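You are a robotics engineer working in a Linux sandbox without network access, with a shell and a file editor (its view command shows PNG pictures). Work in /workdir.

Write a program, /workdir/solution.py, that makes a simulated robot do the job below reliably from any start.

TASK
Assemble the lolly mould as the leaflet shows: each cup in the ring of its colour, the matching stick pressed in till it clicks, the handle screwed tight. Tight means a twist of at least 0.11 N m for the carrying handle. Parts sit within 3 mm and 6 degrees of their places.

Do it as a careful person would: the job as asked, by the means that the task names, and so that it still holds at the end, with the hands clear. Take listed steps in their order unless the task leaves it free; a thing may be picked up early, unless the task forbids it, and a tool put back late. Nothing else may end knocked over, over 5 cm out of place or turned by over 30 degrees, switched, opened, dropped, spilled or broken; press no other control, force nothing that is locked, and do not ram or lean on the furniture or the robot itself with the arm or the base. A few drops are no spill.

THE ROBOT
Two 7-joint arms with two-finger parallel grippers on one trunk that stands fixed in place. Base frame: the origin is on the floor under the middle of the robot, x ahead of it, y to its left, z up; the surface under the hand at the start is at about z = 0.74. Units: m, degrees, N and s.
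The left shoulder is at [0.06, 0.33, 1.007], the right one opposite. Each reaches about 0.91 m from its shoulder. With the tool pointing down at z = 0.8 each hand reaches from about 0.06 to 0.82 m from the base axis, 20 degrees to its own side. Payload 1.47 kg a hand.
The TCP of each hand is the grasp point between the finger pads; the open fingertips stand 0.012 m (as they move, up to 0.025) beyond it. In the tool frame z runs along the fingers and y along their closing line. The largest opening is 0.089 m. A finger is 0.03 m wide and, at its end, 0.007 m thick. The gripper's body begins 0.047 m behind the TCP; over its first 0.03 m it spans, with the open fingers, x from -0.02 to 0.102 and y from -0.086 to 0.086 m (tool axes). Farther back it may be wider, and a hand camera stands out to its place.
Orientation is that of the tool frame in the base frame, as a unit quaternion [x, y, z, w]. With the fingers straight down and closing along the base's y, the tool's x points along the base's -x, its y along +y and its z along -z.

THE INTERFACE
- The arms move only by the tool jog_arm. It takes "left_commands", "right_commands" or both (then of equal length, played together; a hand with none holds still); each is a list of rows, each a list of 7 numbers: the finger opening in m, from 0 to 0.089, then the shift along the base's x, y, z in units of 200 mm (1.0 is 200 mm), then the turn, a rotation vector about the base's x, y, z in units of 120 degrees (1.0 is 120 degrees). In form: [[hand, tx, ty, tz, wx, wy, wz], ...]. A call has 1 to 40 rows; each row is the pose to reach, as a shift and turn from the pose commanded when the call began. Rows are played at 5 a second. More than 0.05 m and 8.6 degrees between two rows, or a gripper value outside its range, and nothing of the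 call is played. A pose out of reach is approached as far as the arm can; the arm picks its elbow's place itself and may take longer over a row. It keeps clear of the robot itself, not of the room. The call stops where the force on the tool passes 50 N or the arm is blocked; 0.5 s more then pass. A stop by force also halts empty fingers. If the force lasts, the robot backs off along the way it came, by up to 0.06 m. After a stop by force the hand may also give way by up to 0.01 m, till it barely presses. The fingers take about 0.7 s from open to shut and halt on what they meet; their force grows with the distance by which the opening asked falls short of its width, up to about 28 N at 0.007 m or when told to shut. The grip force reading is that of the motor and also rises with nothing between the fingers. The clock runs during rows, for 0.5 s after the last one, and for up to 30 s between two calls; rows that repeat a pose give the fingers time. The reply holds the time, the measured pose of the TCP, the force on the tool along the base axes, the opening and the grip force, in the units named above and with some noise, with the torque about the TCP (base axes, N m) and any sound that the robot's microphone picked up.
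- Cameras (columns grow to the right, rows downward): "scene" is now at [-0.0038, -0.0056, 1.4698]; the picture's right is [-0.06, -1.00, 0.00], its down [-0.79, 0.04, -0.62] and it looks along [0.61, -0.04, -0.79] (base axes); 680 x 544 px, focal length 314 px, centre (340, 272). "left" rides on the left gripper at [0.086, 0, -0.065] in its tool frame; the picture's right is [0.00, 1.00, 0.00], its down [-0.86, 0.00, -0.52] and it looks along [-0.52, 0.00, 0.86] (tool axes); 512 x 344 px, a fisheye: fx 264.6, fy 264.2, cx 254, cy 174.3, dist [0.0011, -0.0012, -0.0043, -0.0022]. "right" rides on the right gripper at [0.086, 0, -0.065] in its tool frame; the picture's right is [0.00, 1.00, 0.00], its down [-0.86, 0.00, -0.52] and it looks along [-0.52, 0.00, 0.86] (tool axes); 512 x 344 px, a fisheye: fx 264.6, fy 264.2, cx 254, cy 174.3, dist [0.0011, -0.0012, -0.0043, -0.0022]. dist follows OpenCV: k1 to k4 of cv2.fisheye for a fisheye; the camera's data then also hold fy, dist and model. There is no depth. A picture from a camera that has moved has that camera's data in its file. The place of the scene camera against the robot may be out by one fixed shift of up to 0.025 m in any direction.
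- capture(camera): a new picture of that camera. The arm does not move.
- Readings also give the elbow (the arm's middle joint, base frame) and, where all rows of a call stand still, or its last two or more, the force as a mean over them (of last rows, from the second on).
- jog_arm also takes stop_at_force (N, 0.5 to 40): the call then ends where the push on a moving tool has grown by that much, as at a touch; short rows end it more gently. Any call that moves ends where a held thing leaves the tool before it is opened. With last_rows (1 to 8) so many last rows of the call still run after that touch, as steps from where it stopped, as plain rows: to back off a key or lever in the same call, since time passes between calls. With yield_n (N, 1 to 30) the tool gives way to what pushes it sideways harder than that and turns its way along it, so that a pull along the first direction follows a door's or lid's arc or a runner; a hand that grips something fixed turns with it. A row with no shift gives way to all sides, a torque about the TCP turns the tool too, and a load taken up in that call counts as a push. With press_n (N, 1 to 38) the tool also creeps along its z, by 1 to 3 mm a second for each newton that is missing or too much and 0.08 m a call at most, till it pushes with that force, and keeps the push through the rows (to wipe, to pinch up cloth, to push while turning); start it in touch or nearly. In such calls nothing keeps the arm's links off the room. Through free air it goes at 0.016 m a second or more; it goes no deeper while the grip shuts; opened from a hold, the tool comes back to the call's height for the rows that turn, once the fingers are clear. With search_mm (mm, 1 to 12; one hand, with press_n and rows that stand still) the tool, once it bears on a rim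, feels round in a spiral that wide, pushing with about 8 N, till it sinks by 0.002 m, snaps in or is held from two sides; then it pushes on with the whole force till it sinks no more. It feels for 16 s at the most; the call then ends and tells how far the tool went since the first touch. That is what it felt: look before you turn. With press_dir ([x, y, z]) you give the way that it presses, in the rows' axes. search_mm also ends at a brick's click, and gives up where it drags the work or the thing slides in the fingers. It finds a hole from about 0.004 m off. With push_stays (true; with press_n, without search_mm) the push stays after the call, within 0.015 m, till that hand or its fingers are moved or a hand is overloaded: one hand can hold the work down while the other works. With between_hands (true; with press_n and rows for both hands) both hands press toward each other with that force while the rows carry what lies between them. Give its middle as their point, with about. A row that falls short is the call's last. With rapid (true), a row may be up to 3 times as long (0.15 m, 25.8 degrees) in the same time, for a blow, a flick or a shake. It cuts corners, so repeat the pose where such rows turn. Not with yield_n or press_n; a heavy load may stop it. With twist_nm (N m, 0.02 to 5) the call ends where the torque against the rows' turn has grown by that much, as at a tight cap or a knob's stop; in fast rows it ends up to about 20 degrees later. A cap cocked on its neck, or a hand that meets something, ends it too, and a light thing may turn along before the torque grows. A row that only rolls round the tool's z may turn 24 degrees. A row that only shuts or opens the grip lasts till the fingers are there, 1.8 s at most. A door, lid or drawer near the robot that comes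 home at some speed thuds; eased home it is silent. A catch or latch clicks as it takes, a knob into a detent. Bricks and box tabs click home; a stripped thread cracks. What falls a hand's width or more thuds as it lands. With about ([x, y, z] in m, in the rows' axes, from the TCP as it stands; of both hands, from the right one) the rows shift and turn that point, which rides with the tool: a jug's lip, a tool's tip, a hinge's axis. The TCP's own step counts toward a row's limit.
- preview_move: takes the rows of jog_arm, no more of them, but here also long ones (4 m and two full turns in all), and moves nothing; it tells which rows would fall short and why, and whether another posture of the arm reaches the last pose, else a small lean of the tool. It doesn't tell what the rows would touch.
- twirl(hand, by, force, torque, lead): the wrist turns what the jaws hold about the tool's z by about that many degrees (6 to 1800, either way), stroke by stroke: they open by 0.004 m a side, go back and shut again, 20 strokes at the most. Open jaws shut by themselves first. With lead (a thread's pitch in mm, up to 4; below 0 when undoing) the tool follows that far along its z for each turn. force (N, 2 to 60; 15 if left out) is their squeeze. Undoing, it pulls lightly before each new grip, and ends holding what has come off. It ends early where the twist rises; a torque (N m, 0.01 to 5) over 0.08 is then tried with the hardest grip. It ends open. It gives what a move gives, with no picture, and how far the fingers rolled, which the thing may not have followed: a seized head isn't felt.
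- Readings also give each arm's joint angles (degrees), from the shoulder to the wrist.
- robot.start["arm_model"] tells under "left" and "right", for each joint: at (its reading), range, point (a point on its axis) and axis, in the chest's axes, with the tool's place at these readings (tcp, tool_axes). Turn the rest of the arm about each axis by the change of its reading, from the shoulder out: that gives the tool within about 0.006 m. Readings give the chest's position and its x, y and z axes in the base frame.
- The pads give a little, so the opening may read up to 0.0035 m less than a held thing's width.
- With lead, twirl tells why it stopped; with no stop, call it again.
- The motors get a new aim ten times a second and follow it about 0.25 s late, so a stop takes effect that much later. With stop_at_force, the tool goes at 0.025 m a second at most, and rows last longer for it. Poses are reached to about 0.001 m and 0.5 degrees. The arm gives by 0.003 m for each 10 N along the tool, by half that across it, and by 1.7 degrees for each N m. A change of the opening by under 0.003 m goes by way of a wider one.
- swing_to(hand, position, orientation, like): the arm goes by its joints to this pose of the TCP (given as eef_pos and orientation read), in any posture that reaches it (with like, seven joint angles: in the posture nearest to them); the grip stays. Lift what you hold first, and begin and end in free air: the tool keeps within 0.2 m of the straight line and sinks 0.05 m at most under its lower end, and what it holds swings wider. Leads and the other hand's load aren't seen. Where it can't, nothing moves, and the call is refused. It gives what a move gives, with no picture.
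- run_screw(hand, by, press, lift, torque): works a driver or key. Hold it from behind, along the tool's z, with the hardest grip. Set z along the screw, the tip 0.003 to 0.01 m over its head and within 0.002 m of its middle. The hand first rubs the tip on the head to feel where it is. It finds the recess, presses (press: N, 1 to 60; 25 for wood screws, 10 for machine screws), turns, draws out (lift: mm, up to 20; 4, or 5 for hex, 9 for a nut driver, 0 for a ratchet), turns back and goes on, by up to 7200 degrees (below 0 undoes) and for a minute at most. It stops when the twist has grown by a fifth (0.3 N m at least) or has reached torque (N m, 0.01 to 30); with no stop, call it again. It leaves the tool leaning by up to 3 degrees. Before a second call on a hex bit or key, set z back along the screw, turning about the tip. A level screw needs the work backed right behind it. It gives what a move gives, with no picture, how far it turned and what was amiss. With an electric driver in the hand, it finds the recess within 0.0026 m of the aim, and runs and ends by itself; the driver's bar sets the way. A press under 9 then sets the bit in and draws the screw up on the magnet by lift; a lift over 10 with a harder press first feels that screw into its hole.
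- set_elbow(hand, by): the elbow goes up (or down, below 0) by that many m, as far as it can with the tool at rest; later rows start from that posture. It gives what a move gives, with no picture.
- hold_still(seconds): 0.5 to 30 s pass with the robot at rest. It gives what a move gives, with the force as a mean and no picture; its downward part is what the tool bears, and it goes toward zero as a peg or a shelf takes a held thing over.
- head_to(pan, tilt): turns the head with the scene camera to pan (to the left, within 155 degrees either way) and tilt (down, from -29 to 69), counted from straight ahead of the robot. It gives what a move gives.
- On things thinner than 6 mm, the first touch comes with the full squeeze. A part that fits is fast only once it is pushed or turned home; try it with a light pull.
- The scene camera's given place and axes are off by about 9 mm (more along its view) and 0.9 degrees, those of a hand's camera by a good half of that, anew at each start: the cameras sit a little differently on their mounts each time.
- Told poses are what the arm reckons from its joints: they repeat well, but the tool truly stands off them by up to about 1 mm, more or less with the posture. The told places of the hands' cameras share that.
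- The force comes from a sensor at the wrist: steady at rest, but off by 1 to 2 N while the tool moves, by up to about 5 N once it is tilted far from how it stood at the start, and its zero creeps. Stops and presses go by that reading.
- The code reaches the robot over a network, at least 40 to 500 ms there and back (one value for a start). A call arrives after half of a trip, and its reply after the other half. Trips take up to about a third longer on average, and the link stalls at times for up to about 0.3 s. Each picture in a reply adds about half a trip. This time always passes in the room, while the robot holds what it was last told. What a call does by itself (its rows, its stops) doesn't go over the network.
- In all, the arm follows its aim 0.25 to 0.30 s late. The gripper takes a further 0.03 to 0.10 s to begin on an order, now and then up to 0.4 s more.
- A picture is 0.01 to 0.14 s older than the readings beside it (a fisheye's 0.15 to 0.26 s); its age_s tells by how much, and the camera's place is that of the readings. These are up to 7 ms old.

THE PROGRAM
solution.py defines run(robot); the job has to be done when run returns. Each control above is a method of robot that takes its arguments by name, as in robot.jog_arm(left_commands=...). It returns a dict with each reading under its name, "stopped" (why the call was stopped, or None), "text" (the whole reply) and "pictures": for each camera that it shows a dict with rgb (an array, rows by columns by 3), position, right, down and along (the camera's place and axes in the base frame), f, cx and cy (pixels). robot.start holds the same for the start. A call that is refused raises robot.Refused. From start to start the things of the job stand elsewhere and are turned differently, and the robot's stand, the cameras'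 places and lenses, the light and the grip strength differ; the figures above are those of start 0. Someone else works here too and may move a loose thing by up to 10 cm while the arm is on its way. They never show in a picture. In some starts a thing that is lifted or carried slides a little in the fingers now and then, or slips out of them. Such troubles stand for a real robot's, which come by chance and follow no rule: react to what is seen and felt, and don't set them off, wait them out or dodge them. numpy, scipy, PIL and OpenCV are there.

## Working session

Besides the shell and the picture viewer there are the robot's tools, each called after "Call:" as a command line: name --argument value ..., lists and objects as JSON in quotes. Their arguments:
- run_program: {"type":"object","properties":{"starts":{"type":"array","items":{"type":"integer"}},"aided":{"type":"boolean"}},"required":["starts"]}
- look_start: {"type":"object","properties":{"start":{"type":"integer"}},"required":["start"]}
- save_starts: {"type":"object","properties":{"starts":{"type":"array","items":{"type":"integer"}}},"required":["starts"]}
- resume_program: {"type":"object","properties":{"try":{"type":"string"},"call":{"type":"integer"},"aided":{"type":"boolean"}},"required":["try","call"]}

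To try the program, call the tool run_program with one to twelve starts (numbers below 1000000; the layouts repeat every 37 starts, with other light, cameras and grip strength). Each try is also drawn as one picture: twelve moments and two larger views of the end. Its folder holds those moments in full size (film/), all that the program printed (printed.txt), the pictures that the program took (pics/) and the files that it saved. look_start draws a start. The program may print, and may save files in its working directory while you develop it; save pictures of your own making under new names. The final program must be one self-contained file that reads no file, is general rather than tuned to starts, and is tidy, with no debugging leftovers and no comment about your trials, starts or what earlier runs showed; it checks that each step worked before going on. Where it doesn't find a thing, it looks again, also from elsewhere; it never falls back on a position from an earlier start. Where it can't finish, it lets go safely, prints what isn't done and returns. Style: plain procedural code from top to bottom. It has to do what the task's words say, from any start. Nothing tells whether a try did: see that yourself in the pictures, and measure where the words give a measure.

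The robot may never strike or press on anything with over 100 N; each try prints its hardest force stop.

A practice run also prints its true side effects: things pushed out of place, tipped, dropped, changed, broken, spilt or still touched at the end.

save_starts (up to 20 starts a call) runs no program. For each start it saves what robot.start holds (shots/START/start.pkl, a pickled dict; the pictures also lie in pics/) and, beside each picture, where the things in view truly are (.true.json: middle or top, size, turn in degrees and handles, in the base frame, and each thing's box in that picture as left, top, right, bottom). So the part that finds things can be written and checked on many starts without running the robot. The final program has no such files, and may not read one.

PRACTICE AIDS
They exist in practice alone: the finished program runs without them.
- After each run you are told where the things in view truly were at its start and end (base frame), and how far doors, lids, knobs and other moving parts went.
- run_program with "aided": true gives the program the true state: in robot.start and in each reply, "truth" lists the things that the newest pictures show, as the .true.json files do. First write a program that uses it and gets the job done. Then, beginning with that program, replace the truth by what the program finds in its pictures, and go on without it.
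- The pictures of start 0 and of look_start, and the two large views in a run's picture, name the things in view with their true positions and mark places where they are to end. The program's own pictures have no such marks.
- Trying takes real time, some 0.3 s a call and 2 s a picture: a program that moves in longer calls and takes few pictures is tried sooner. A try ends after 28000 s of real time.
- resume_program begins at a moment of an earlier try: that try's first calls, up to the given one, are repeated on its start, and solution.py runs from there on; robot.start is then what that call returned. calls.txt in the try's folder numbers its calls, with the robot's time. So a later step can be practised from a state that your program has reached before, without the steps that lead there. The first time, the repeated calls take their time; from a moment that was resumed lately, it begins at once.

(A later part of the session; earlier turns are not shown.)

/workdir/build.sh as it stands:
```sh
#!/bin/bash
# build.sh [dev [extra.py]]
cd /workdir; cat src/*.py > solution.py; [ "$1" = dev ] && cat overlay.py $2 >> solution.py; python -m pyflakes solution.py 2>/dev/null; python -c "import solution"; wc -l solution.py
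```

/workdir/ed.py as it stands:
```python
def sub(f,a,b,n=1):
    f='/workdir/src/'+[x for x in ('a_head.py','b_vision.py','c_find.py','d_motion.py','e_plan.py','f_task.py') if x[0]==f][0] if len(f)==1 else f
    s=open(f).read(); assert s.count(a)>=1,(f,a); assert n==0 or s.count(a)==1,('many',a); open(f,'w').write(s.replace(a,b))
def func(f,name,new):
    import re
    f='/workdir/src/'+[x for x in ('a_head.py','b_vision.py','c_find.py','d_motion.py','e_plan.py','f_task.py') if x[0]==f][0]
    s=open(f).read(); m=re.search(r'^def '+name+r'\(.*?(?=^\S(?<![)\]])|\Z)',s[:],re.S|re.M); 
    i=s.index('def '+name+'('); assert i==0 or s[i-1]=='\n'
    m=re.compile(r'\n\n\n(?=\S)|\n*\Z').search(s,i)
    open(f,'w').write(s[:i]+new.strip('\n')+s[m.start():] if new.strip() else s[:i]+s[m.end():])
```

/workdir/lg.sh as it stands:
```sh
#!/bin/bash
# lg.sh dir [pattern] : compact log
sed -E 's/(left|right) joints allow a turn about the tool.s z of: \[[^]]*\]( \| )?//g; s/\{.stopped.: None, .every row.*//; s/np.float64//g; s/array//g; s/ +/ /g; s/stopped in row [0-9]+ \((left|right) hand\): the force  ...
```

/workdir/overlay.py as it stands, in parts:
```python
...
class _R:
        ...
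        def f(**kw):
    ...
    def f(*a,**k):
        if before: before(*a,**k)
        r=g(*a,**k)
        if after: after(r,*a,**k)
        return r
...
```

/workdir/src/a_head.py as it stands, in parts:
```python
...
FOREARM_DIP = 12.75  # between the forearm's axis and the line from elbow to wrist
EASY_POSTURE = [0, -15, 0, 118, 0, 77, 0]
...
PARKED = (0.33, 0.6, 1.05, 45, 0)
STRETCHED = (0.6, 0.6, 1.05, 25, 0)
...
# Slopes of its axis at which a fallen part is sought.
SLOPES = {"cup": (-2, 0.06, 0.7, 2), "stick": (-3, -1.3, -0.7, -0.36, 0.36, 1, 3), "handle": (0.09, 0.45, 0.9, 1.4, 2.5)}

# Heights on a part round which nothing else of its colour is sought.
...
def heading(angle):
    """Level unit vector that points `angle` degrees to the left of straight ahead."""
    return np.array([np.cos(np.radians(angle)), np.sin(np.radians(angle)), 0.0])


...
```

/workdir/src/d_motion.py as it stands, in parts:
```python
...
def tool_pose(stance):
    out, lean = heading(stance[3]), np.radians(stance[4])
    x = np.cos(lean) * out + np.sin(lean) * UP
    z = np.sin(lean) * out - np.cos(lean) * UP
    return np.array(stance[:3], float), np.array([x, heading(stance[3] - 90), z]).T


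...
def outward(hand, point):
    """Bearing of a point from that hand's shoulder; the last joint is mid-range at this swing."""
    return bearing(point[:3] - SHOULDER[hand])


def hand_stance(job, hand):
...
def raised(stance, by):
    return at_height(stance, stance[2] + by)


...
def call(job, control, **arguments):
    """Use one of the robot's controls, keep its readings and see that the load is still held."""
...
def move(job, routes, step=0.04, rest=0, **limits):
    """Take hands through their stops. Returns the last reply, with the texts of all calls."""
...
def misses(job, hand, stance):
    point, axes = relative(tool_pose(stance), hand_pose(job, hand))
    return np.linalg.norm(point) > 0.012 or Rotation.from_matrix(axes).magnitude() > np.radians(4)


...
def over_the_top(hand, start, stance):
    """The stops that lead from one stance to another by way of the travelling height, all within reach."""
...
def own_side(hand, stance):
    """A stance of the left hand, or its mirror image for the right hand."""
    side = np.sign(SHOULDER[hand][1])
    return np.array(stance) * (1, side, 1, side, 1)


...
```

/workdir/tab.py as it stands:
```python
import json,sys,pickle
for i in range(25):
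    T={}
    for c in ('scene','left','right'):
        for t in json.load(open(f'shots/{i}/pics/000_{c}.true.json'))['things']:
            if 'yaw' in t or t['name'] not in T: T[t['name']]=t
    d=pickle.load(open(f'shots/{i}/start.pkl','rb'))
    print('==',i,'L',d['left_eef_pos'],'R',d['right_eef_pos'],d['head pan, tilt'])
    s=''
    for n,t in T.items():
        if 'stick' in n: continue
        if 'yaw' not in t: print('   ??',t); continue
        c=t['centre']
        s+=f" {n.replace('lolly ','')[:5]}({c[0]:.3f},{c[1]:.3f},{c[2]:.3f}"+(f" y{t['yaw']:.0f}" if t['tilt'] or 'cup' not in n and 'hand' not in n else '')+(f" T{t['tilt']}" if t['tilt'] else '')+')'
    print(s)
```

Call:
run_program --starts '[53]' --aided true

```text
start 53: the program ran to its end; ended at 108 s after 29 calls; force stops 0; side effects: none; picture: runs/018_start53/film.png
truly, at the start (base frame, m): lolly stand middle [0.635, 0.042, 0.787], turned 151.0 degrees; red lolly cup middle [0.734, 0.203, 0.788], turned 175.0 degrees; orange lolly cup middle [0.48, 0.198, 0.78], turned 13.0 degrees; yellow lolly cup middle [0.759, -0.105, 0.788], turned 88.0 degrees; green lolly cup middle [0.583, 0.308, 0.789], turned -110.0 degrees; blue lolly cup middle [0.678, 0.311, 0.789], turned -90.0 degrees; purple lolly cup middle [0.757, 0.305, 0.789], turned -84.0 degrees; red lolly stick middle [0.714, -0.178, 0.81], turned -88.0 degrees; orange lolly stick middle [0.596, -0.246, 0.81], turned -88.0 degrees; yellow lolly stick middle [0.594, -0.182, 0.81], turned -88.0 degrees; green lolly stick middle [0.656, -0.244, 0.81], turned -88.0 degrees; blue lolly stick middle [0.654, -0.18, 0.81], turned -88.0 degrees; purple lolly stick middle [0.716, -0.242, 0.81], turned -88.0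 degrees; carrying handle middle [0.817, -0.084, 0.802], turned 6.0 degrees; tea towel middle [0.634, 0.496, 0.761], its own corners [[0.753, 0.517, 0.741], [0.626, 0.571, 0.741], [0.566, 0.429, 0.741], [0.595, 0.387, 0.74]], 22% lying open
truly, at the end (base frame, m): lolly stand middle [0.635, 0.042, 0.787], turned 151.0 degrees; red lolly cup middle [0.734, 0.203, 0.788], turned 175.0 degrees; orange lolly cup middle [0.48, 0.198, 0.78], turned 13.0 degrees; yellow lolly cup middle [0.759, -0.105, 0.788], turned 88.0 degrees; green lolly cup middle [0.583, 0.308, 0.789], turned -110.0 degrees; blue lolly cup middle [0.678, 0.311, 0.789], turned -90.0 degrees; purple lolly cup middle [0.757, 0.305, 0.789], turned -84.0 degrees; red lolly stick middle [0.714, -0.178, 0.81], turned -88.0 degrees; orange lolly stick middle [0.596, -0.246, 0.81], turned -88.0 degrees; yellow lolly stick middle [0.594, -0.182, 0.81], turned -88.0 degrees; green lolly stick middle [0.656, -0.244, 0.81], turned -88.0 degrees; blue lolly stick middle [0.654, -0.18, 0.81], turned -88.0 degrees; purple lolly stick middle [0.716, -0.242, 0.81], turned -88.0 degrees; carrying handle middle [0.817, -0.084, 0.802], turned 6.0 degrees; tea towel middle [0.634, 0.496, 0.76], its own corners [[0.753, 0.517, 0.741], [0.626, 0.571, 0.741], [0.566, 0.429, 0.741], [0.595, 0.387, 0.74]], 22% lying open
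b [ 0.738  0.073  1.    43.696 24.319] [27.5, 61.3, 7.0, 26.2, -0.6, 69.0, -14.1]
c [  0.33   -0.6     1.05  -45.028  -0.044] [-9.2, -22.2, -29.9, 121.9, -11.0, 77.8, 10.2]
swung [  0.331  -0.6     1.05  -44.922   0.   ] [-20.1, -20.4, -21.0, 122.2, -7.4, 77.0, 6.7]
b [ 0.742  0.071  1.002 43.384 24.949] [20.6, 66.8, 47.5, 21.5, -40.2, 73.3, -7.1]
c [  0.332  -0.599   1.05  -45.284   0.044] [-66.7, -20.0, 18.6, 122.2, 6.3, 76.9, -5.3]
swung [  0.33   -0.6     1.05  -44.817   0.299] [-20.0, -20.8, -20.9, 122.6, -7.7, 76.8, 6.9]
b [ 0.744  0.061  1.    43.41  23.939] [27.1, 62.9, 4.6, 23.1, 2.0, 70.8, -15.4]
c [  0.332  -0.599   1.05  -44.922   0.362] [-6.9, -23.0, -31.3, 122.4, -12.1, 77.5, 11.4]
swung [  0.33   -0.6     1.05  -44.922   0.362] [-19.1, -20.8, -21.8, 122.5, -7.8, 76.8, 7.2]
b [ 0.747  0.057  1.    43.613 24.181] [26.6, 63.4, 5.1, 22.3, 2.1, 71.1, -15.9]
c [  0.33   -0.6     1.05  -45.178   0.106] [-9.1, -22.4, -29.8, 122.2, -11.2, 77.6, 10.5]
swung [  0.33   -0.6     1.05  -45.028   0.088] [-18.3, -20.8, -22.3, 122.3, -8.1, 77.0, 7.6]
b [ 0.75   0.054  0.999 43.678 24.527] [26.5, 63.6, 3.9, 22.1, 3.0, 70.7, -16.6]
c [  0.331  -0.599   1.05  -45.178  -0.256] [-15.1, -21.0, -25.0, 121.9, -8.8, 77.6, 8.5]
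swung [  0.33   -0.6     1.051 -45.178  -0.15 ] [-19.5, -20.5, -21.4, 122.1, -7.4, 77.4, 7.1]
b [ 0.752  0.051  0.998 43.583 24.432] [25.9, 62.6, 4.9, 24.3, 2.3, 69.6, -16.8]
c [  0.329  -0.599   1.05  -45.284   0.044] [-10.3, -22.3, -28.8, 122.3, -10.9, 77.7, 10.4]
swung [  0.33   -0.6     1.05  -45.178   0.088] [-18.0, -20.9, -22.6, 122.4, -8.3, 77.0, 7.8]
```

```bash
cd /workdir && cat ed.py && ls runs | tail -3 && python - <<'E'
import re
src=''.join(open(f'src/{f}').read() for f in sorted(__import__('os').listdir('src')) if f.endswith('.py'))
for m in re.finditer(r'^(?:def (\w+)|([A-Z_]+(?:, [A-Z_]+)?) =)',src,re.M):
    for n in (m.group(1) or m.group(2)).split(', '):
        if len(re.findall(r'\b'+n+r'\b',src))<2: print('unused',n)
E
grep -n "def park" -A16 src/d_motion.py
```

```text
def sub(f,a,b,n=1):
    f='/workdir/src/'+[x for x in ('a_head.py','b_vision.py','c_find.py','d_motion.py','e_plan.py','f_task.py') if x[0]==f][0] if len(f)==1 else f
    s=open(f).read(); assert s.count(a)>=1,(f,a); assert n==0 or s.count(a)==1,('many',a); open(f,'w').write(s.replace(a,b))
def func(f,name,new):
    import re
    f='/workdir/src/'+[x for x in ('a_head.py','b_vision.py','c_find.py','d_motion.py','e_plan.py','f_task.py') if x[0]==f][0]
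    s=open(f).read(); m=re.search(r'^def '+name+r'\(.*?(?=^\S(?<![)\]])|\Z)',s[:],re.S|re.M); 
    i=s.index('def '+name+'('); assert i==0 or s[i-1]=='\n'
    m=re.compile(r'\n\n\n(?=\S)|\n*\Z').search(s,i)
    open(f,'w').write(s[:i]+new.strip('\n')+s[m.start():] if new.strip() else s[:i]+s[m.end():])
016_start61
017_start0
018_start53
unused run
183:def park(job, hand):
184-    """Take a hand to its own side, and bring the arm back into an easy posture there."""
185-    stance = own_side(hand, PARKED)
186-    if misses(job, hand, stance):
187-        move(job, {hand: over_the_top(hand, hand_stance(job, hand), stance)})
188-    if job["readings"][hand + "_joint angles"][1] > 20:  # an elbow that far round only rises on a stretched arm
189-        move(job, {hand: [own_side(hand, STRETCHED)]})
190-        call(job, job["robot"].set_elbow, hand=hand, by=0.3)
191-        move(job, {hand: [stance]})
192-    drift = abs(np.subtract(job["readings"][hand + "_joint angles"], EASY_POSTURE))
193-    if misses(job, hand, stance) or drift[1:].max() > 30:
194-        call(job, job["robot"].swing_to, hand=hand, position=list(stance[:3]), like=EASY_POSTURE,
195-             orientation=list(Rotation.from_matrix(tool_pose(stance)[1]).as_quat()))
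196-
197-
198-def take_turn(job, hand):
199-    """Clear the way for one hand, and unwind its arm if the elbow has drifted or the wrist flipped."""
```

```bash
cd /workdir && cat > ch12.py <<'E'
from ed import *
func('d','park','''
def unwind(job, hand, stance):
    """Take the arm by its joints to a stance, into the posture that is nearest to an easy one."""
    call(job, job["robot"].swing_to, hand=hand, position=list(stance[:3]), like=EASY_POSTURE,
         orientation=list(Rotation.from_matrix(tool_pose(stance)[1]).as_quat()))


def park(job, hand):
    """Take a hand to its own side, and bring the arm back into an easy posture there."""
    stance = own_side(hand, PARKED)
    if misses(job, hand, stance):
        move(job, {hand: over_the_top(hand, hand_stance(job, hand), stance)})
    if job["readings"][hand + "_joint angles"][3] < FOREARM_DIP:  # an elbow bent the wrong way blocks straight moves
        here = hand_stance(job, hand)
        unwind(job, hand, np.r_[raised(here, 0.05)[:3] - 0.1 * heading(outward(hand, here)), here[3:]])
        move(job, {hand: over_the_top(hand, hand_stance(job, hand), stance)})
    if job["readings"][hand + "_joint angles"][1] > 20:  # an elbow that far round only rises on a stretched arm
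        move(job, {hand: [own_side(hand, STRETCHED)]})
        call(job, job["robot"].set_elbow, hand=hand, by=0.3)
        move(job, {hand: [stance]})
    drift = abs(np.subtract(job["readings"][hand + "_joint angles"], EASY_POSTURE))
    if misses(job, hand, stance) or drift[1:].max() > 30:
        unwind(job, hand, stance)
''')
sub('a','''SLOPES = {"cup": (-2, 0.06, 0.7, 2), "stick": (-3, -1.3, -0.7, -0.36, 0.36, 1, 3), "handle": (0.09, 0.45, 0.9, 1.4, 2.5)}''',
'''SLOPES = {"cup": (-2, 0.06, 0.7, 2), "stick": (-3, -1.3, -0.7, -0.36, 0.36, 1, 3),
          "handle": (0.09, 0.45, 0.9, 1.4, 2.5)}''')
E
python ch12.py && ./build.sh dev && awk 'length>120' src/*.py; python tab.py 2>/dev/null | cut -c1-200 | head -30
```

```text
1856 solution.py
== 0 L [0.3812, 0.0891, 1.065] R [0.4033, -0.2271, 1.0447] [-3.3, 52.0]
 stand(0.637,-0.020,0.787 y-100) red c(0.486,0.247,0.789) orang(0.427,0.001,0.780) yello(0.800,-0.044,0.788) green(0.773,0.293,0.789) blue (0.592,0.134,0.788) purpl(0.769,0.184,0.789) carry(0.459,-0.1
== 1 L [0.4306, 0.1699, 1.0723] R [0.4466, -0.2197, 1.0811] [2.4, 49.5]
 stand(0.672,0.027,0.786 y-171) red c(0.473,0.088,0.755 y104 T87) orang(0.509,0.200,0.780) yello(0.728,0.197,0.788) green(0.813,0.273,0.788) blue (0.738,0.314,0.788) purpl(0.479,-0.010,0.756 y96 T87) 
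== 2 L [0.4296, 0.173, 1.0483] R [0.3302, -0.6261, 1.0505] [-5.5, 55.4]
   ?? {'name': 'tea towel', 'centre': [0.585, 0.447, 0.761], 'corners': [[0.464, 0.397, 0.745], [0.567, 0.32, 0.756], [0.721, 0.474, 0.759], [0.672, 0.531, 0.757]], 'top_z': 0.812, 'own_corners': [[0.
 stand(0.499,-0.065,0.787 y164) red c(0.837,-0.061,0.780) orang(0.703,0.137,0.788) yello(0.777,0.120,0.788) green(0.683,0.018,0.788) blue (0.760,0.326,0.789) purpl(0.487,0.231,0.789) carry(0.568,-0.34
== 3 L [0.421, 0.1913, 1.079] R [0.3553, -0.6006, 1.069] [0.3, 42.8]
 stand(0.547,0.032,0.786 y-43) red c(0.767,-0.038,0.788) orang(0.531,0.282,0.788) yello(0.614,0.226,0.788) green(0.525,0.208,0.788) blue (0.791,0.021,0.788) purpl(0.733,0.105,0.788) carry(0.560,-0.311
== 4 L [0.3859, 0.0699, 1.0761] R [0.4807, -0.3522, 0.9983] [-0.9, 47.9]
 stand(0.640,-0.090,0.787 y134) red c(0.650,0.120,0.788) orang(0.523,0.167,0.789) yello(0.806,0.038,0.788) green(0.575,0.226,0.789) blue (0.581,0.150,0.789) purpl(0.727,0.178,0.789) carry(0.807,-0.180
== 5 L [0.4373, 0.1506, 1.0566] R [0.3982, -0.2349, 1.0408] [-4.3, 50.6]
 stand(0.519,0.001,0.787 y157) red c(0.499,0.149,0.788) orang(0.595,0.164,0.789) yello(0.756,0.165,0.789) green(0.678,0.106,0.788) blue (0.485,0.229,0.789) purpl(0.720,-0.032,0.788) carry(0.455,-0.155
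== 6 L [0.4291, 0.1745, 1.0785] R [0.3589, -0.5966, 1.074] [7.6, 47.3]
 stand(0.646,-0.010,0.787 y-155) red c(0.824,0.335,0.789) orang(0.694,0.333,0.789) yello(0.832,0.171,0.788) green(0.673,0.272,0.789) blue (0.583,0.257,0.789) purpl(0.606,0.345,0.789) carry(0.550,-0.20
== 7 L [0.3533, 0.169, 1.1039] R [0.3964, -0.2379, 1.0569] [5.4, 48.5]
 stand(0.722,-0.035,0.787 y-20) red c(0.494,0.123,0.780) orang(0.470,-0.046,0.780) yello(0.665,0.153,0.789) green(0.472,0.270,0.755 y-91 T87) blue (0.476,-0.108,0.756 y85 T87) purpl(0.762,0.244,0.789)
== 8 L [0.4279, 0.1763, 1.0806] R [0.3459, -0.6107, 1.0329] [-1.9, 53.4]
   ?? {'name': 'tea towel', 'centre': [0.585, 0.447, 0.761], 'corners': [[0.464, 0.397, 0.744], [0.566, 0.317, 0.754], [0.721, 0.474, 0.759], [0.672, 0.531, 0.757]], 'top_z': 0.812, 'own_corners': [[0
 stand(0.626,-0.007,0.787 y10) red c(0.583,0.227,0.789) orang(0.383,0.295,0.756 y67 T87) yello(0.544,0.154,0.788) green(0.513,0.259,0.789) blue (0.437,0.101,0.788) purpl(0.640,0.290,0.789) carry(0.695
== 9 L [0.4797, 0.2736, 0.995] R [0.423, -0.1878, 1.0325] [15.4, 51.7]
 stand(0.627,0.077,0.787 y-156) red c(0.773,0.391,0.789) orang(0.595,0.326,0.789) yello(0.501,0.231,0.788) green(0.680,0.349,0.789) blue (0.485,0.017,0.788) purpl(0.420,0.149,0.756 y-91 T87) carry(0.4
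== 10 L [0.3724, 0.1204, 1.098] R [0.4168, -0.2012, 1.0456] [-10.1, 55.3]
 stand(0.656,-0.018,0.787 y-99) red c(0.428,0.124,0.755 y-90 T87) orang(0.617,0.271,0.789) yello(0.661,0.189,0.788) green(0.754,0.379,0.789) blue (0.441,-0.023,0.780) purpl(0.388,0.177,0.780) carry(0.
== 11 L [0.4143, 0.2055, 1.0472] R [0.352, -0.604, 1.1019] [16.7, 47.9]
 stand(0.692,0.011,0.787 y-90) red c(0.541,0.032,0.788) orang(0.792,0.187,0.788) yello(0.702,0.212,0.788) green(0.484,0.173,0.780) blue (0.488,0.306,0.755 y-87 T87) purpl(0.548,0.179,0.788) carry(0.81
== 12 L [0.3768, 0.1069, 1.0962] R [0.3986, -0.2359, 1.0697] [-9.8, 50.3]
 stand(0.633,-0.041,0.787 y-92) red c(0.489,0.000,0.788) orang(0.542,0.170,0.788) yello(0.837,-0.100,0.755 y-73 T87) green(0.647,0.119,0.788) blue (0.488,0.087,0.788) purpl(0.760,0.171,0.788) carry(0.
== 13 L [0.3903, 0.0344, 1.0692] R [0.364, -0.2859, 1.0861] [-13.1, 52.2]
 stand(0.651,-0.168,0.787 y-87) red c(0.479,-0.221,0.788) orang(0.500,0.155,0.789) yello(0.731,0.077,0.789) green(0.752,0.161,0.789) blue (0.410,-0.017,0.756 y75 T87) purpl(0.477,0.071,0.789) carry(0.
```

Call:
run_program --starts '[76,79,81,85,92,94,75,91]'

```text
start 76: the program ran to its end; ended at 892 s after 330 calls; force stops 0; side effects: none; picture: runs/019_start76/film.png
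truly, at the start (base frame, m): lolly stand middle [0.499, -0.065, 0.787], turned 164.0 degrees; red lolly cup middle [0.837, -0.061, 0.78], turned -63.0 degrees; orange lolly cup middle [0.703, 0.137, 0.788], turned -84.0 degrees; yellow lolly cup middle [0.777, 0.12, 0.788], turned 66.0 degrees; green lolly cup middle [0.683, 0.018, 0.788], turned -141.0 degrees; blue lolly cup middle [0.76, 0.326, 0.789], turned -123.0 degrees; purple lolly cup middle [0.487, 0.231, 0.789], turned 150.0 degrees; red lolly stick middle [0.671, -0.223, 0.81], turned -90.0 degrees; orange lolly stick middle [0.551, -0.287, 0.81], turned -90.0 degrees; yellow lolly stick middle [0.551, -0.223, 0.81], turned -90.0 degrees; green lolly stick middle [0.611, -0.287, 0.81], turned -90.0 degrees; blue lolly stick middle [0.611, -0.223, 0.81], turned -90.0 degrees; purple lolly stick middle [0.671, -0.287, 0.81], turned -90.0 degrees; carrying handle middle [0.568, -0.347, 0.802], turned -55.0 degrees
truly, at the end (base frame, m): lolly stand middle [0.554, -0.066, 0.787], turned 164.0 degrees; red lolly cup middle [0.612, -0.083, 0.796], turned -14.0 degrees; orange lolly cup middle [0.569, -0.125, 0.796], turned -80.0 degrees; yellow lolly cup middle [0.511, -0.108, 0.796], turned 52.0 degrees; green lolly cup middle [0.496, -0.049, 0.796], turned -140.0 degrees; blue lolly cup middle [0.54, -0.008, 0.796], turned -114.0 degrees; purple lolly cup middle [0.598, -0.024, 0.796], turned 144.0 degrees; red lolly stick middle [0.612, -0.083, 0.831], turned -92.0 degrees; orange lolly stick middle [0.569, -0.125, 0.831], turned -88.0 degrees; yellow lolly stick middle [0.511, -0.108, 0.831], turned -91.0 degrees; green lolly stick middle [0.496, -0.049, 0.832], turned -91.0 degrees; blue lolly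 stick middle [0.54, -0.008, 0.832], turned -82.0 degrees; purple lolly stick middle [0.598, -0.024, 0.832], turned -94.0 degrees; carrying handle middle [0.554, -0.066, 0.87], turned -55.0 degrees; tea towel middle [0.583, 0.446, 0.76], its own corners [[0.703, 0.466, 0.741], [0.576, 0.521, 0.741], [0.516, 0.379, 0.741], [0.544, 0.336, 0.74]], 22% lying open
The mould is assembled and its handle is tight.

start 79: the program ran to its end; ended at 1026 s after 369 calls; force stops 0; side effects: none; picture: runs/019_start79/film.png
truly, at the start (base frame, m): lolly stand middle [0.519, 0.001, 0.787], turned 157.0 degrees; red lolly cup middle [0.499, 0.149, 0.788], turned 99.0 degrees; orange lolly cup middle [0.595, 0.164, 0.789], turned 63.0 degrees; yellow lolly cup middle [0.756, 0.165, 0.789], turned -24.0 degrees; green lolly cup middle [0.678, 0.106, 0.788], turned 1.0 degrees; blue lolly cup middle [0.485, 0.229, 0.789], turned 29.0 degrees; purple lolly cup middle [0.72, -0.032, 0.788], turned 136.0 degrees; red lolly stick middle [0.671, -0.223, 0.81], turned -90.0 degrees; orange lolly stick middle [0.551, -0.287, 0.81], turned -90.0 degrees; yellow lolly stick middle [0.551, -0.223, 0.81], turned -90.0 degrees; green lolly stick middle [0.611, -0.287, 0.81], turned -90.0 degrees; blue lolly stick middle [0.611, -0.223, 0.81], turned -90.0 degrees; purple lolly stick middle [0.671, -0.287, 0.81], turned -90.0 degrees; carrying handle middle [0.455, -0.155, 0.794], turned -177.0 degrees; white backdrop board middle [0.641, -0.03, 0.744], turned -90.0 degrees; drying block middle [0.636, -0.255, 0.779], turned -90.0 degrees
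truly, at the end (base frame, m): lolly stand middle [0.556, 0.001, 0.787], turned 159.0 degrees; red lolly cup middle [0.612, -0.019, 0.796], turned 95.0 degrees; orange lolly cup middle [0.565, -0.057, 0.796], turned 59.0 degrees; yellow lolly cup middle [0.51, -0.036, 0.796], turned -51.0 degrees; green lolly cup middle [0.5, 0.024, 0.796], turned 1.0 degrees; blue lolly cup middle [0.547, 0.061, 0.797], turned 29.0 degrees; purple lolly cup middle [0.603, 0.04, 0.797], turned 107.0 degrees; red lolly stick middle [0.612, -0.019, 0.832], turned -86.0 degrees; orange lolly stick middle [0.565, -0.057, 0.831], turned -82.0 degrees; yellow lolly stick middle [0.51, -0.036, 0.832], turned -84.0 degrees; green lolly stick middle [0.5, 0.024, 0.832], turned -86.0 degrees; blue lolly stick middle [0.547, 0.061, 0.832], turned -92.0 degrees; purple lolly stick middle [0.603, 0.04, 0.832], turned -90.0 degrees; carrying handle middle [0.556, 0.001, 0.87], turned -174.0 degrees; tea towel middle [0.583, 0.445, 0.76], its own corners [[0.703, 0.467, 0.741], [0.575, 0.521, 0.741], [0.514, 0.378, 0.741], [0.544, 0.336, 0.74]], 22% lying open
The green stick isn't seen at its place.
The mould is assembled and its handle is tight.

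start 81: the program ran to its end; ended at 1287 s after 479 calls; force stops 0; side effects: none; picture: runs/019_start81/film.png
truly, at the start (base frame, m): lolly stand middle [0.722, -0.035, 0.787], turned -20.0 degrees; red lolly cup middle [0.494, 0.123, 0.78], turned 106.0 degrees; orange lolly cup middle [0.47, -0.046, 0.78], turned -130.0 degrees; yellow lolly cup middle [0.665, 0.153, 0.789], turned -148.0 degrees; green lolly cup middle [0.472, 0.27, 0.755], turned -91.0 degrees; blue lolly cup middle [0.476, -0.108, 0.756], turned 85.0 degrees; purple lolly cup middle [0.762, 0.244, 0.789], turned -127.0 degrees; red lolly stick middle [0.721, -0.223, 0.81], turned -90.0 degrees; orange lolly stick middle [0.601, -0.287, 0.81], turned -90.0 degrees; yellow lolly stick middle [0.601, -0.223, 0.81], turned -90.0 degrees; green lolly stick middle [0.661, -0.287, 0.81], turned -90.0 degrees; blue lolly stick middle [0.661, -0.223, 0.81], turned -90.0 degrees; purple lolly stick middle [0.721, -0.287, 0.81], turned -90.0 degrees; carrying handle middle [0.476, -0.263, 0.752], turned -115.0 degrees; drying block middle [0.686, -0.255, 0.779], turned -90.0 degrees; white backdrop board middle [0.691, -0.03, 0.744], turned -90.0 degrees
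truly, at the end (base frame, m): lolly stand middle [0.667, -0.056, 0.787], turned -21.0 degrees; red lolly cup middle [0.611, -0.034, 0.796], turned 103.0 degrees; orange lolly cup middle [0.658, 0.002, 0.797], turned -134.0 degrees; yellow lolly cup middle [0.714, -0.018, 0.796], turned -129.0 degrees; green lolly cup middle [0.724, -0.077, 0.796], turned -99.0 degrees; blue lolly cup middle [0.677, -0.115, 0.796], turned 41.0 degrees; purple lolly cup middle [0.622, -0.094, 0.796], turned -141.0 degrees; red lolly stick middle [0.611, -0.034, 0.832], turned -86.0 degrees; orange lolly stick middle [0.658, 0.002, 0.832], turned -93.0 degrees; yellow lolly stick middle [0.714, -0.018, 0.832], turned -60.0 degrees; green lolly stick middle [0.724, -0.077, 0.832], turned -87.0 degrees; blue lolly stick middle [0.677, -0.115, 0.831], turned -95.0 degrees; purple lolly stick middle [0.622, -0.094, 0.831], turned -83.0 degrees; carrying handle middle [0.667, -0.056, 0.87], turned -70.0 degrees; tea towel middle [0.633, 0.446, 0.76], its own corners [[0.753, 0.467, 0.741], [0.625, 0.521, 0.741], [0.565, 0.379, 0.741], [0.594, 0.336, 0.74]], 22% lying open
Setback: the orange cup may have slid in the fingers
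Setback: the green cup may have slid in the fingers
Setback: the orange stick may have slid in the fingers
The mould is assembled and its handle is tight.

start 85: the program ran to its end; ended at 1124 s after 426 calls; force stops 0; side effects: none; picture: runs/019_start85/film.png
truly, at the start (base frame, m): lolly stand middle [0.692, 0.011, 0.787], turned -90.0 degrees; red lolly cup middle [0.541, 0.032, 0.788], turned 165.0 degrees; orange lolly cup middle [0.792, 0.187, 0.788], turned -39.0 degrees; yellow lolly cup middle [0.702, 0.212, 0.788], turned -68.0 degrees; green lolly cup middle [0.484, 0.173, 0.78], turned -162.0 degrees; blue lolly cup middle [0.488, 0.306, 0.755], turned -87.0 degrees; purple lolly cup middle [0.548, 0.179, 0.788], turned -5.0 degrees; red lolly stick middle [0.721, -0.182, 0.81], turned -90.0 degrees; orange lolly stick middle [0.601, -0.245, 0.81], turned -90.0 degrees; yellow lolly stick middle [0.601, -0.181, 0.81], turned -90.0 degrees; green lolly stick middle [0.661, -0.245, 0.81], turned -90.0 degrees; blue lolly stick middle [0.661, -0.181, 0.81], turned -90.0 degrees; purple lolly stick middle [0.721, -0.245, 0.81], turned -90.0 degrees; carrying handle middle [0.813, -0.225, 0.802], turned 86.0 degrees; drying block middle [0.686, -0.213, 0.779], turned -90.0 degrees; white backdrop board middle [0.692, 0.011, 0.744], turned -90.0 degrees
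truly, at the end (base frame, m): lolly stand middle [0.658, 0.036, 0.787], turned -89.0 degrees; red lolly cup middle [0.658, 0.096, 0.797], turned 161.0 degrees; orange lolly cup middle [0.71, 0.067, 0.796], turned -35.0 degrees; yellow lolly cup middle [0.711, 0.006, 0.796], turned -69.0 degrees; green lolly cup middle [0.659, -0.023, 0.796], turned -155.0 degrees; blue lolly cup middle [0.608, 0.005, 0.796], turned -27.0 degrees; purple lolly cup middle [0.607, 0.065, 0.796], turned 2.0 degrees; red lolly stick middle [0.658, 0.096, 0.832], turned -98.0 degrees; orange lolly stick middle [0.71, 0.067, 0.832], turned -83.0 degrees; yellow lolly stick middle [0.711, 0.006, 0.831], turned -88.0 degrees; green lolly stick middle [0.659, -0.023, 0.831], turned -87.0 degrees; blue lolly stick middle [0.608, 0.005, 0.831], turned -72.0 degrees; purple lolly stick middle [0.607, 0.065, 0.832], turned -92.0 degrees; carrying handle middle [0.658, 0.036, 0.87], turned 95.0 degrees; tea towel middle [0.634, 0.497, 0.76], its own corners [[0.753, 0.517, 0.741], [0.626, 0.571, 0.741], [0.566, 0.429, 0.741], [0.594, 0.387, 0.74]], 22% lying open
The purple stick isn't seen at its place.
The mould is assembled and its handle is tight.

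start 92: the program ran to its end; ended at 1155 s after 491 calls; force stops 0; side effects: none; picture: runs/019_start92/film.png
truly, at the start (base frame, m): lolly stand middle [0.716, -0.089, 0.787], turned 5.0 degrees; red lolly cup middle [0.631, 0.063, 0.788], turned -72.0 degrees; orange lolly cup middle [0.69, 0.12, 0.789], turned 87.0 degrees; yellow lolly cup middle [0.455, 0.081, 0.78], turned -142.0 degrees; green lolly cup middle [0.793, 0.09, 0.788], turned 134.0 degrees; blue lolly cup middle [0.539, 0.234, 0.789], turned 94.0 degrees; purple lolly cup middle [0.803, 0.248, 0.789], turned -134.0 degrees; red lolly stick middle [0.721, -0.273, 0.81], turned -90.0 degrees; orange lolly stick middle [0.601, -0.337, 0.81], turned -90.0 degrees; yellow lolly stick middle [0.601, -0.273, 0.81], turned -90.0 degrees; green lolly stick middle [0.661, -0.337, 0.81], turned -90.0 degrees; blue lolly stick middle [0.661, -0.273, 0.81], turned -90.0 degrees; purple lolly stick middle [0.721, -0.337, 0.81], turned -90.0 degrees; carrying handle middle [0.901, -0.3, 0.751], turned -58.0 degrees; drying block middle [0.686, -0.305, 0.779], turned -90.0 degrees; tea towel middle [0.635, 0.397, 0.761], its own corners [[0.753, 0.417, 0.741], [0.626, 0.471, 0.741], [0.567, 0.33, 0.741], [0.594, 0.286, 0.74]], 22% lying open
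truly, at the end (base frame, m): lolly stand middle [0.69, -0.108, 0.787], turned 5.0 degrees; red lolly cup middle [0.631, -0.114, 0.796], turned -70.0 degrees; orange lolly cup middle [0.656, -0.059, 0.797], turned 87.0 degrees; yellow lolly cup middle [0.716, -0.055, 0.797], turned -136.0 degrees; green lolly cup middle [0.75, -0.104, 0.796], turned 135.0 degrees; blue lolly cup middle [0.725, -0.158, 0.796], turned 88.0 degrees; purple lolly cup middle [0.666, -0.163, 0.796], turned -91.0 degrees; red lolly stick middle [0.631, -0.114, 0.832], turned -89.0 degrees; orange lolly stick middle [0.656, -0.059, 0.832], turned -95.0 degrees; yellow lolly stick middle [0.716, -0.055, 0.832], turned -88.0 degrees; green lolly stick middle [0.75, -0.104, 0.832], turned -86.0 degrees; blue lolly stick middle [0.725, -0.158, 0.831], turned -96.0 degrees; purple lolly stick middle [0.666, -0.163, 0.831], turned -89.0 degrees; carrying handle middle [0.69, -0.108, 0.87], turned 20.0 degrees
Setback: the orange cup may have slid in the fingers
Setback: the purple cup isn't where it was
Setback: the green cup isn't where it was
Setback: the handle may have slid in the fingers
The mould is assembled and its handle is tight.

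start 94: the program ran to its end; ended at 2648 s after 977 calls; force stops 0; side effects: none; picture: runs/019_start94/film.png
truly, at the start (base frame, m): lolly stand middle [0.566, 0.084, 0.787], turned -170.0 degrees; red lolly cup middle [0.665, 0.314, 0.789], turned -148.0 degrees; orange lolly cup middle [0.718, 0.118, 0.788], turned -14.0 degrees; yellow lolly cup middle [0.786, 0.287, 0.789], turned -173.0 degrees; green lolly cup middle [0.64, 0.228, 0.788], turned -16.0 degrees; blue lolly cup middle [0.794, 0.022, 0.788], turned -27.0 degrees; purple lolly cup middle [0.457, 0.29, 0.78], turned -110.0 degrees; red lolly stick middle [0.721, -0.123, 0.81], turned -90.0 degrees; orange lolly stick middle [0.601, -0.187, 0.81], turned -90.0 degrees; yellow lolly stick middle [0.601, -0.123, 0.81], turned -90.0 degrees; green lolly stick middle [0.661, -0.187, 0.81], turned -90.0 degrees; blue lolly stick middle [0.661, -0.123, 0.81], turned -90.0 degrees; purple lolly stick middle [0.721, -0.187, 0.81], turned -90.0 degrees; carrying handle middle [0.657, -0.061, 0.802], turned -77.0 degrees
truly, at the end (base frame, m): lolly stand middle [0.605, 0.086, 0.787], turned -166.0 degrees; red lolly cup middle [0.662, 0.1, 0.797], turned -122.0 degrees; orange lolly cup middle [0.647, 0.043, 0.796], turned -22.0 degrees; yellow lolly cup middle [0.589, 0.028, 0.796], turned 175.0 degrees; green lolly cup middle [0.546, 0.071, 0.797], turned -19.0 degrees; purple lolly cup middle [0.62, 0.144, 0.797], turned -107.0 degrees; red lolly stick middle [0.721, -0.123, 0.81], turned -90.0 degrees; orange lolly stick middle [0.601, -0.187, 0.81], turned -90.0 degrees; yellow lolly stick middle [0.601, -0.123, 0.81], turned -90.0 degrees; green lolly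 stick middle [0.661, -0.187, 0.81], turned -90.0 degrees; blue lolly stick middle [0.661, -0.123, 0.81], turned -90.0 degrees; purple lolly stick middle [0.721, -0.187, 0.81], turned -90.0 degrees; carrying handle middle [0.657, -0.061, 0.802], turned -77.0 degrees; tea towel middle [0.633, 0.547, 0.76], its own corners [[0.753, 0.567, 0.741], [0.625, 0.621, 0.741], [0.566, 0.479, 0.741], [0.594, 0.436, 0.74]], 22% lying open
Setback: the red cup slipped out of the fingers
Setback: the blue cup may have slid in the fingers
Setback: the blue cup slipped out of the fingers
The blue cup isn't seen at its place.
Setback: the blue cup isn't seen
The blue cup isn't seen at its place.
The blue cup isn't seen at its place.
Setback: the blue cup isn't seen
The blue cup isn't seen at its place.
The blue cup isn't seen at its place.
Setback: the blue cup isn't seen
The blue cup isn't seen at its place.
The blue cup isn't seen at its place.
Setback: the blue cup isn't seen
The blue cup isn't seen at its place.
The blue cup isn't seen at its place.
Setback: the blue cup isn't seen
The blue cup isn't seen at its place.
The blue cup isn't seen at its place.
Setback: the blue cup isn't seen
The blue cup isn't seen at its place.
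The blue cup isn't seen at its place.
Setback: the blue cup isn't seen
The blue cup isn't seen at its place.
The blue cup isn't seen at its place.
Setback: the blue cup isn't seen
The blue cup isn't seen at its place.
The blue cup isn't seen at its place.
Setback: the blue cup isn't seen
The blue cup isn't seen at its place.
The blue cup isn't seen at its place.
Setback: the blue cup isn't seen
Not done: blue cup, red stick, orange stick, yellow stick, green stick, blue stick, purple stick, handle

start 75: the program ran to its end; ended at 1226 s after 445 calls; force stops 0; side effects: none; picture: runs/019_start75/film.png
truly, at the start (base frame, m): lolly stand middle [0.672, 0.027, 0.786], turned -171.0 degrees; red lolly cup middle [0.473, 0.088, 0.755], turned 104.0 degrees; orange lolly cup middle [0.509, 0.2, 0.78], turned -6.0 degrees; yellow lolly cup middle [0.728, 0.197, 0.788], turned -90.0 degrees; green lolly cup middle [0.813, 0.273, 0.788], turned -95.0 degrees; blue lolly cup middle [0.738, 0.314, 0.788], turned -91.0 degrees; purple lolly cup middle [0.479, -0.01, 0.756], turned 96.0 degrees; red lolly stick middle [0.715, -0.189, 0.81], turned -91.0 degrees; orange lolly stick middle [0.594, -0.251, 0.81], turned -91.0 degrees; yellow lolly stick middle [0.595, -0.187, 0.81], turned -91.0 degrees; green lolly stick middle [0.654, -0.252, 0.81], turned -91.0 degrees; blue lolly stick middle [0.655, -0.188, 0.81], turned -91.0 degrees; purple lolly stick middle [0.714, -0.253, 0.81], turned -91.0 degrees; carrying handle middle [0.805, -0.218, 0.802], turned -177.0 degrees
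truly, at the end (base frame, m): lolly stand middle [0.655, 0.028, 0.786], turned -170.0 degrees; red lolly cup middle [0.714, 0.04, 0.796], turned 133.0 degrees; orange lolly cup middle [0.694, -0.017, 0.796], turned -20.0 degrees; yellow lolly cup middle [0.635, -0.028, 0.796], turned -97.0 degrees; green lolly cup middle [0.596, 0.018, 0.796], turned -172.0 degrees; blue lolly cup middle [0.616, 0.073, 0.796], turned -85.0 degrees; purple lolly cup middle [0.674, 0.085, 0.796], turned 68.0 degrees; red lolly stick middle [0.714, 0.04, 0.831], turned -89.0 degrees; orange lolly stick middle [0.694, -0.017, 0.831], turned -81.0 degrees; yellow lolly stick middle [0.635, -0.028, 0.831], turned -93.0 degrees; green lolly stick middle [0.596, 0.018, 0.831], turned -81.0 degrees; blue lolly stick middle [0.616, 0.073, 0.831], turned -83.0 degrees; purple lolly stick middle [0.674, 0.085, 0.831], turned -94.0 degrees; carrying handle middle [0.655, 0.028, 0.869], turned -174.0 degrees; tea towel middle [0.635, 0.497, 0.762], its own corners [[0.753, 0.517, 0.741], [0.626, 0.571, 0.741], [0.568, 0.43, 0.741], [0.593, 0.39, 0.742]], 22% lying open
Setback: the orange stick may have slid in the fingers
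The mould is assembled and its handle is tight.

start 91: the program ran to its end; ended at 1103 s after 461 calls; force stops 0; side effects: none; picture: runs/019_start91/film.png
truly, at the start (base frame, m): lolly stand middle [0.457, -0.092, 0.785], turned -176.0 degrees; red lolly cup middle [0.649, 0.055, 0.788], turned 71.0 degrees; orange lolly cup middle [0.498, 0.06, 0.788], turned -100.0 degrees; yellow lolly cup middle [0.654, -0.131, 0.788], turned 140.0 degrees; green lolly cup middle [0.49, 0.215, 0.789], turned -174.0 degrees; blue lolly cup middle [0.723, 0.122, 0.789], turned -82.0 degrees; purple lolly cup middle [0.528, 0.129, 0.789], turned 159.0 degrees; red lolly stick middle [0.671, -0.273, 0.81], turned -90.0 degrees; orange lolly stick middle [0.551, -0.337, 0.81], turned -90.0 degrees; yellow lolly stick middle [0.551, -0.273, 0.81], turned -90.0 degrees; green lolly stick middle [0.611, -0.337, 0.81], turned -90.0 degrees; blue lolly stick middle [0.611, -0.273, 0.81], turned -90.0 degrees; purple lolly stick middle [0.671, -0.337, 0.81], turned -90.0 degrees; carrying handle middle [0.723, -0.416, 0.802], turned -41.0 degrees; drying block middle [0.636, -0.305, 0.779], turned -90.0 degrees; white backdrop board middle [0.641, -0.08, 0.744], turned -90.0 degrees
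truly, at the end (base frame, m): lolly stand middle [0.373, -0.09, 0.778], turned -167.0 degrees; red lolly cup middle [0.431, -0.076, 0.788], turned -62.0 degrees; orange lolly cup middle [0.414, -0.133, 0.788], turned -98.0 degrees; yellow lolly cup middle [0.356, -0.146, 0.788], turned 138.0 degrees; green lolly cup middle [0.315, -0.103, 0.788], turned -173.0 degrees; blue lolly cup middle [0.331, -0.046, 0.788], turned -41.0 degrees; purple lolly cup middle [0.389, -0.031, 0.788], turned 165.0 degrees; red lolly stick middle [0.431, -0.076, 0.823], turned -90.0 degrees; orange lolly stick middle [0.414, -0.133, 0.823], turned -91.0 degrees; yellow lolly stick middle [0.356, -0.146, 0.823], turned -80.0 degrees; green lolly stick middle [0.315, -0.103, 0.823], turned -70.0 degrees; blue lolly stick middle [0.331, -0.046, 0.823], turned -73.0 degrees; purple lolly stick middle [0.389, -0.031, 0.823], turned -92.0 degrees; carrying handle middle [0.373, -0.09, 0.861], turned -41.0 degrees; tea towel middle [0.584, 0.397, 0.761], its own corners [[0.703, 0.417, 0.741], [0.576, 0.471, 0.741], [0.517, 0.329, 0.741], [0.544, 0.286, 0.74]], 22% lying open
Setback: the red cup slipped out of the fingers
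Setback: the red cup may have slid in the fingers
The mould is assembled and its handle is tight.
```

```bash
cd /workdir; cp -r src src_v6; ./lg.sh runs/019_start94 . 220 | grep -n -B28 -A3 "blue cup slipped" | head -70; ./lg.sh runs/019_start94 "find blue cup" | head -12
```

```text
364- #197 t469 l n4 p[0.5888, 0.0296, 0.8916] F[-0.1, -0.1, -0.3] T0.01 g0.0445 e1.26 j[5, 22, 30, 110, -42, 36, 62] 
365-WORK gopy cpu 73
366-PLAN 0 None
367-PLAN 0 None
368-PLAN 0 None
369-PLAN 0 None
370- #198 preview ['left_commands'] every row is in reach
371- #199 preview ['left_commands'] every row is in reach
372-PLAN 38 {'cost': (2.8), 'name': 'blue cup', 'hand': 'left', 'grasp': ([ 0.7943, 0.0239, 0.8341, 7.3698, 36. ]), 'hold': (0.08648199992281741), 'misfits': 0, 'place': ([ 0.5631, 0.13 , 0.8425, 38.322 , 35.9926]), 
373- #200 t474 l n15 p[0.7944, 0.024, 0.9003] F[-0.5, 0.1, -0.2] T0.0 g0.0515 e1.14 j[16, 55, 20, 60, -51, 45, 61] 
374- #201 pic 60 left
375-TRACK blue cup 0.62 [0.7949 0.0237 0.7876] tilt 0.0
376- #202 t475 l n2 p[0.7943, 0.0239, 0.9004] F[-0.5, 0.2, -0.1] T-0.01 g0.0515 e1.14 j[16, 55, 20, 60, -51, 45, 61] 
377- #203 t479 l n15 sf5 p[0.7948, 0.0229, 0.8335] F[-0.5, 0.1, 0.1] T0.0 g0.0515 e1.11 j[17, 60, 16, 60, -53, 39, 65] 
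378- #204 t481 l n2 p[0.7958, 0.0227, 0.8336] F[-0.5, 0.1, -0.1] T-0.01 g0.0356 e1.11 j[17, 60, 17, 60, -53, 39, 65] 
379- #205 t482 l n4 p[0.7955, 0.0233, 0.8936] F[-0.3, 0.1, -0.3] T-0.01 g0.0356 e1.13 j[16, 55, 18, 59, -50, 44, 60] 
380- #206 t486 l n13 p[0.5634, 0.1302, 0.9994] F[-0.5, -0.1, -0.4] T-0.01 g0.0356 e1.30 j[14, 5, 20, 114, -43, 58, 95] 
381- #207 pic 61 left
382-LOAD 1 blue cup like 0.56 0.77 prior [0.5629 0.1297 0.9534] tilt 0.2
383-TSTAND 0.59 [0.605 0.0874 0.7865] tilt 0.0 yaw 14.2 None
384-AIM [ 0.5638 0.1309 0.842 38.322 35.8228]
385- #208 t489 l n7 p[0.5634, 0.1304, 0.9095] F[-0.4, 0.0, -0.4] T-0.01 g0.0356 e1.28 j[15, 12, 18, 119, -53, 50, 106] 
386- #209 pic 62 left
387-LOAD 1 blue cup like 0.41 0.69 prior [0.5629 0.1299 0.8635] tilt 0.2 | SHIFT [16.2 0.1 6.4] [0.57 0.1358 0.867 ] tilt 11.3
388-SETBACK the blue cup may have slid in the fingers last like 0.6219406188386942 sup 0.33913337919458764
389-WORK gopy cpu 75
390- #210 t493 l n13 p[0.3901, 0.0304, 1.0203] F[-0.4, -0.2, -0.3] T0.01 g0.0356 e1.30 j[21, -7, 20, 115, 2, 71, 41] 
391- #211 t495 r n15 p[0.362, -0.3537, 1.0654] F[-0.4, 0.8, 0.3] T-0.01 g0.0889 e1.29 j[-36, -30, 17, 126, 18, 92, 46] heard: thud, thud | stopped in row 8 (left hand): the held thing left the tool; the commanded pose is now
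392:SETBACK the blue cup slipped out of the fingers last like 0.6219406188386942 sup 0.33913337919458764
393-WORK gopy cpu 75
394- #212 t500 l n15 p[0.3296, 0.5979, 1.0501] F[-0.4, 0.0, 0.0] T0.01 g0.0 e1.29 j[-9, -23, -29, 123, -11, 78, 11] 
395- #213 t502 r n7 p[0.3294, -0.6003, 1.0496] F[-0.3, -0.2, -0.6] T0.01 g0.0889 e1.30 j[-40, -19, -4, 122, -1, 76, 1] 
 find blue cup 0.88 [0.7942 0.0236 0.7477]
 find blue cup 0.89 [0.7943 0.0237 0.7477]
 find blue cup 0.88 [0.7943 0.0239 0.7476]
 find blue cup 0.4 [0.9113 0.1553 0.7015]
 find blue cup 0.34 [ 0.6871 -0.1605 0.7697]
 find blue cup 0.35 [ 0.6616 -0.1684 0.7689]
 find blue cup 0.25 [ 0.6575 -0.1463 0.7519]
 find blue cup 0.25 [ 0.6575 -0.1463 0.7519]
 find blue cup 0.24 [ 0.6488 -0.1291 0.7508]
 find blue cup 0.34 [ 0.6868 -0.1607 0.7697]
 find blue cup 0.27 [ 0.6818 -0.1373 0.751 ]
 find blue cup 0.27 [ 0.6499 -0.0977 0.7512]
```

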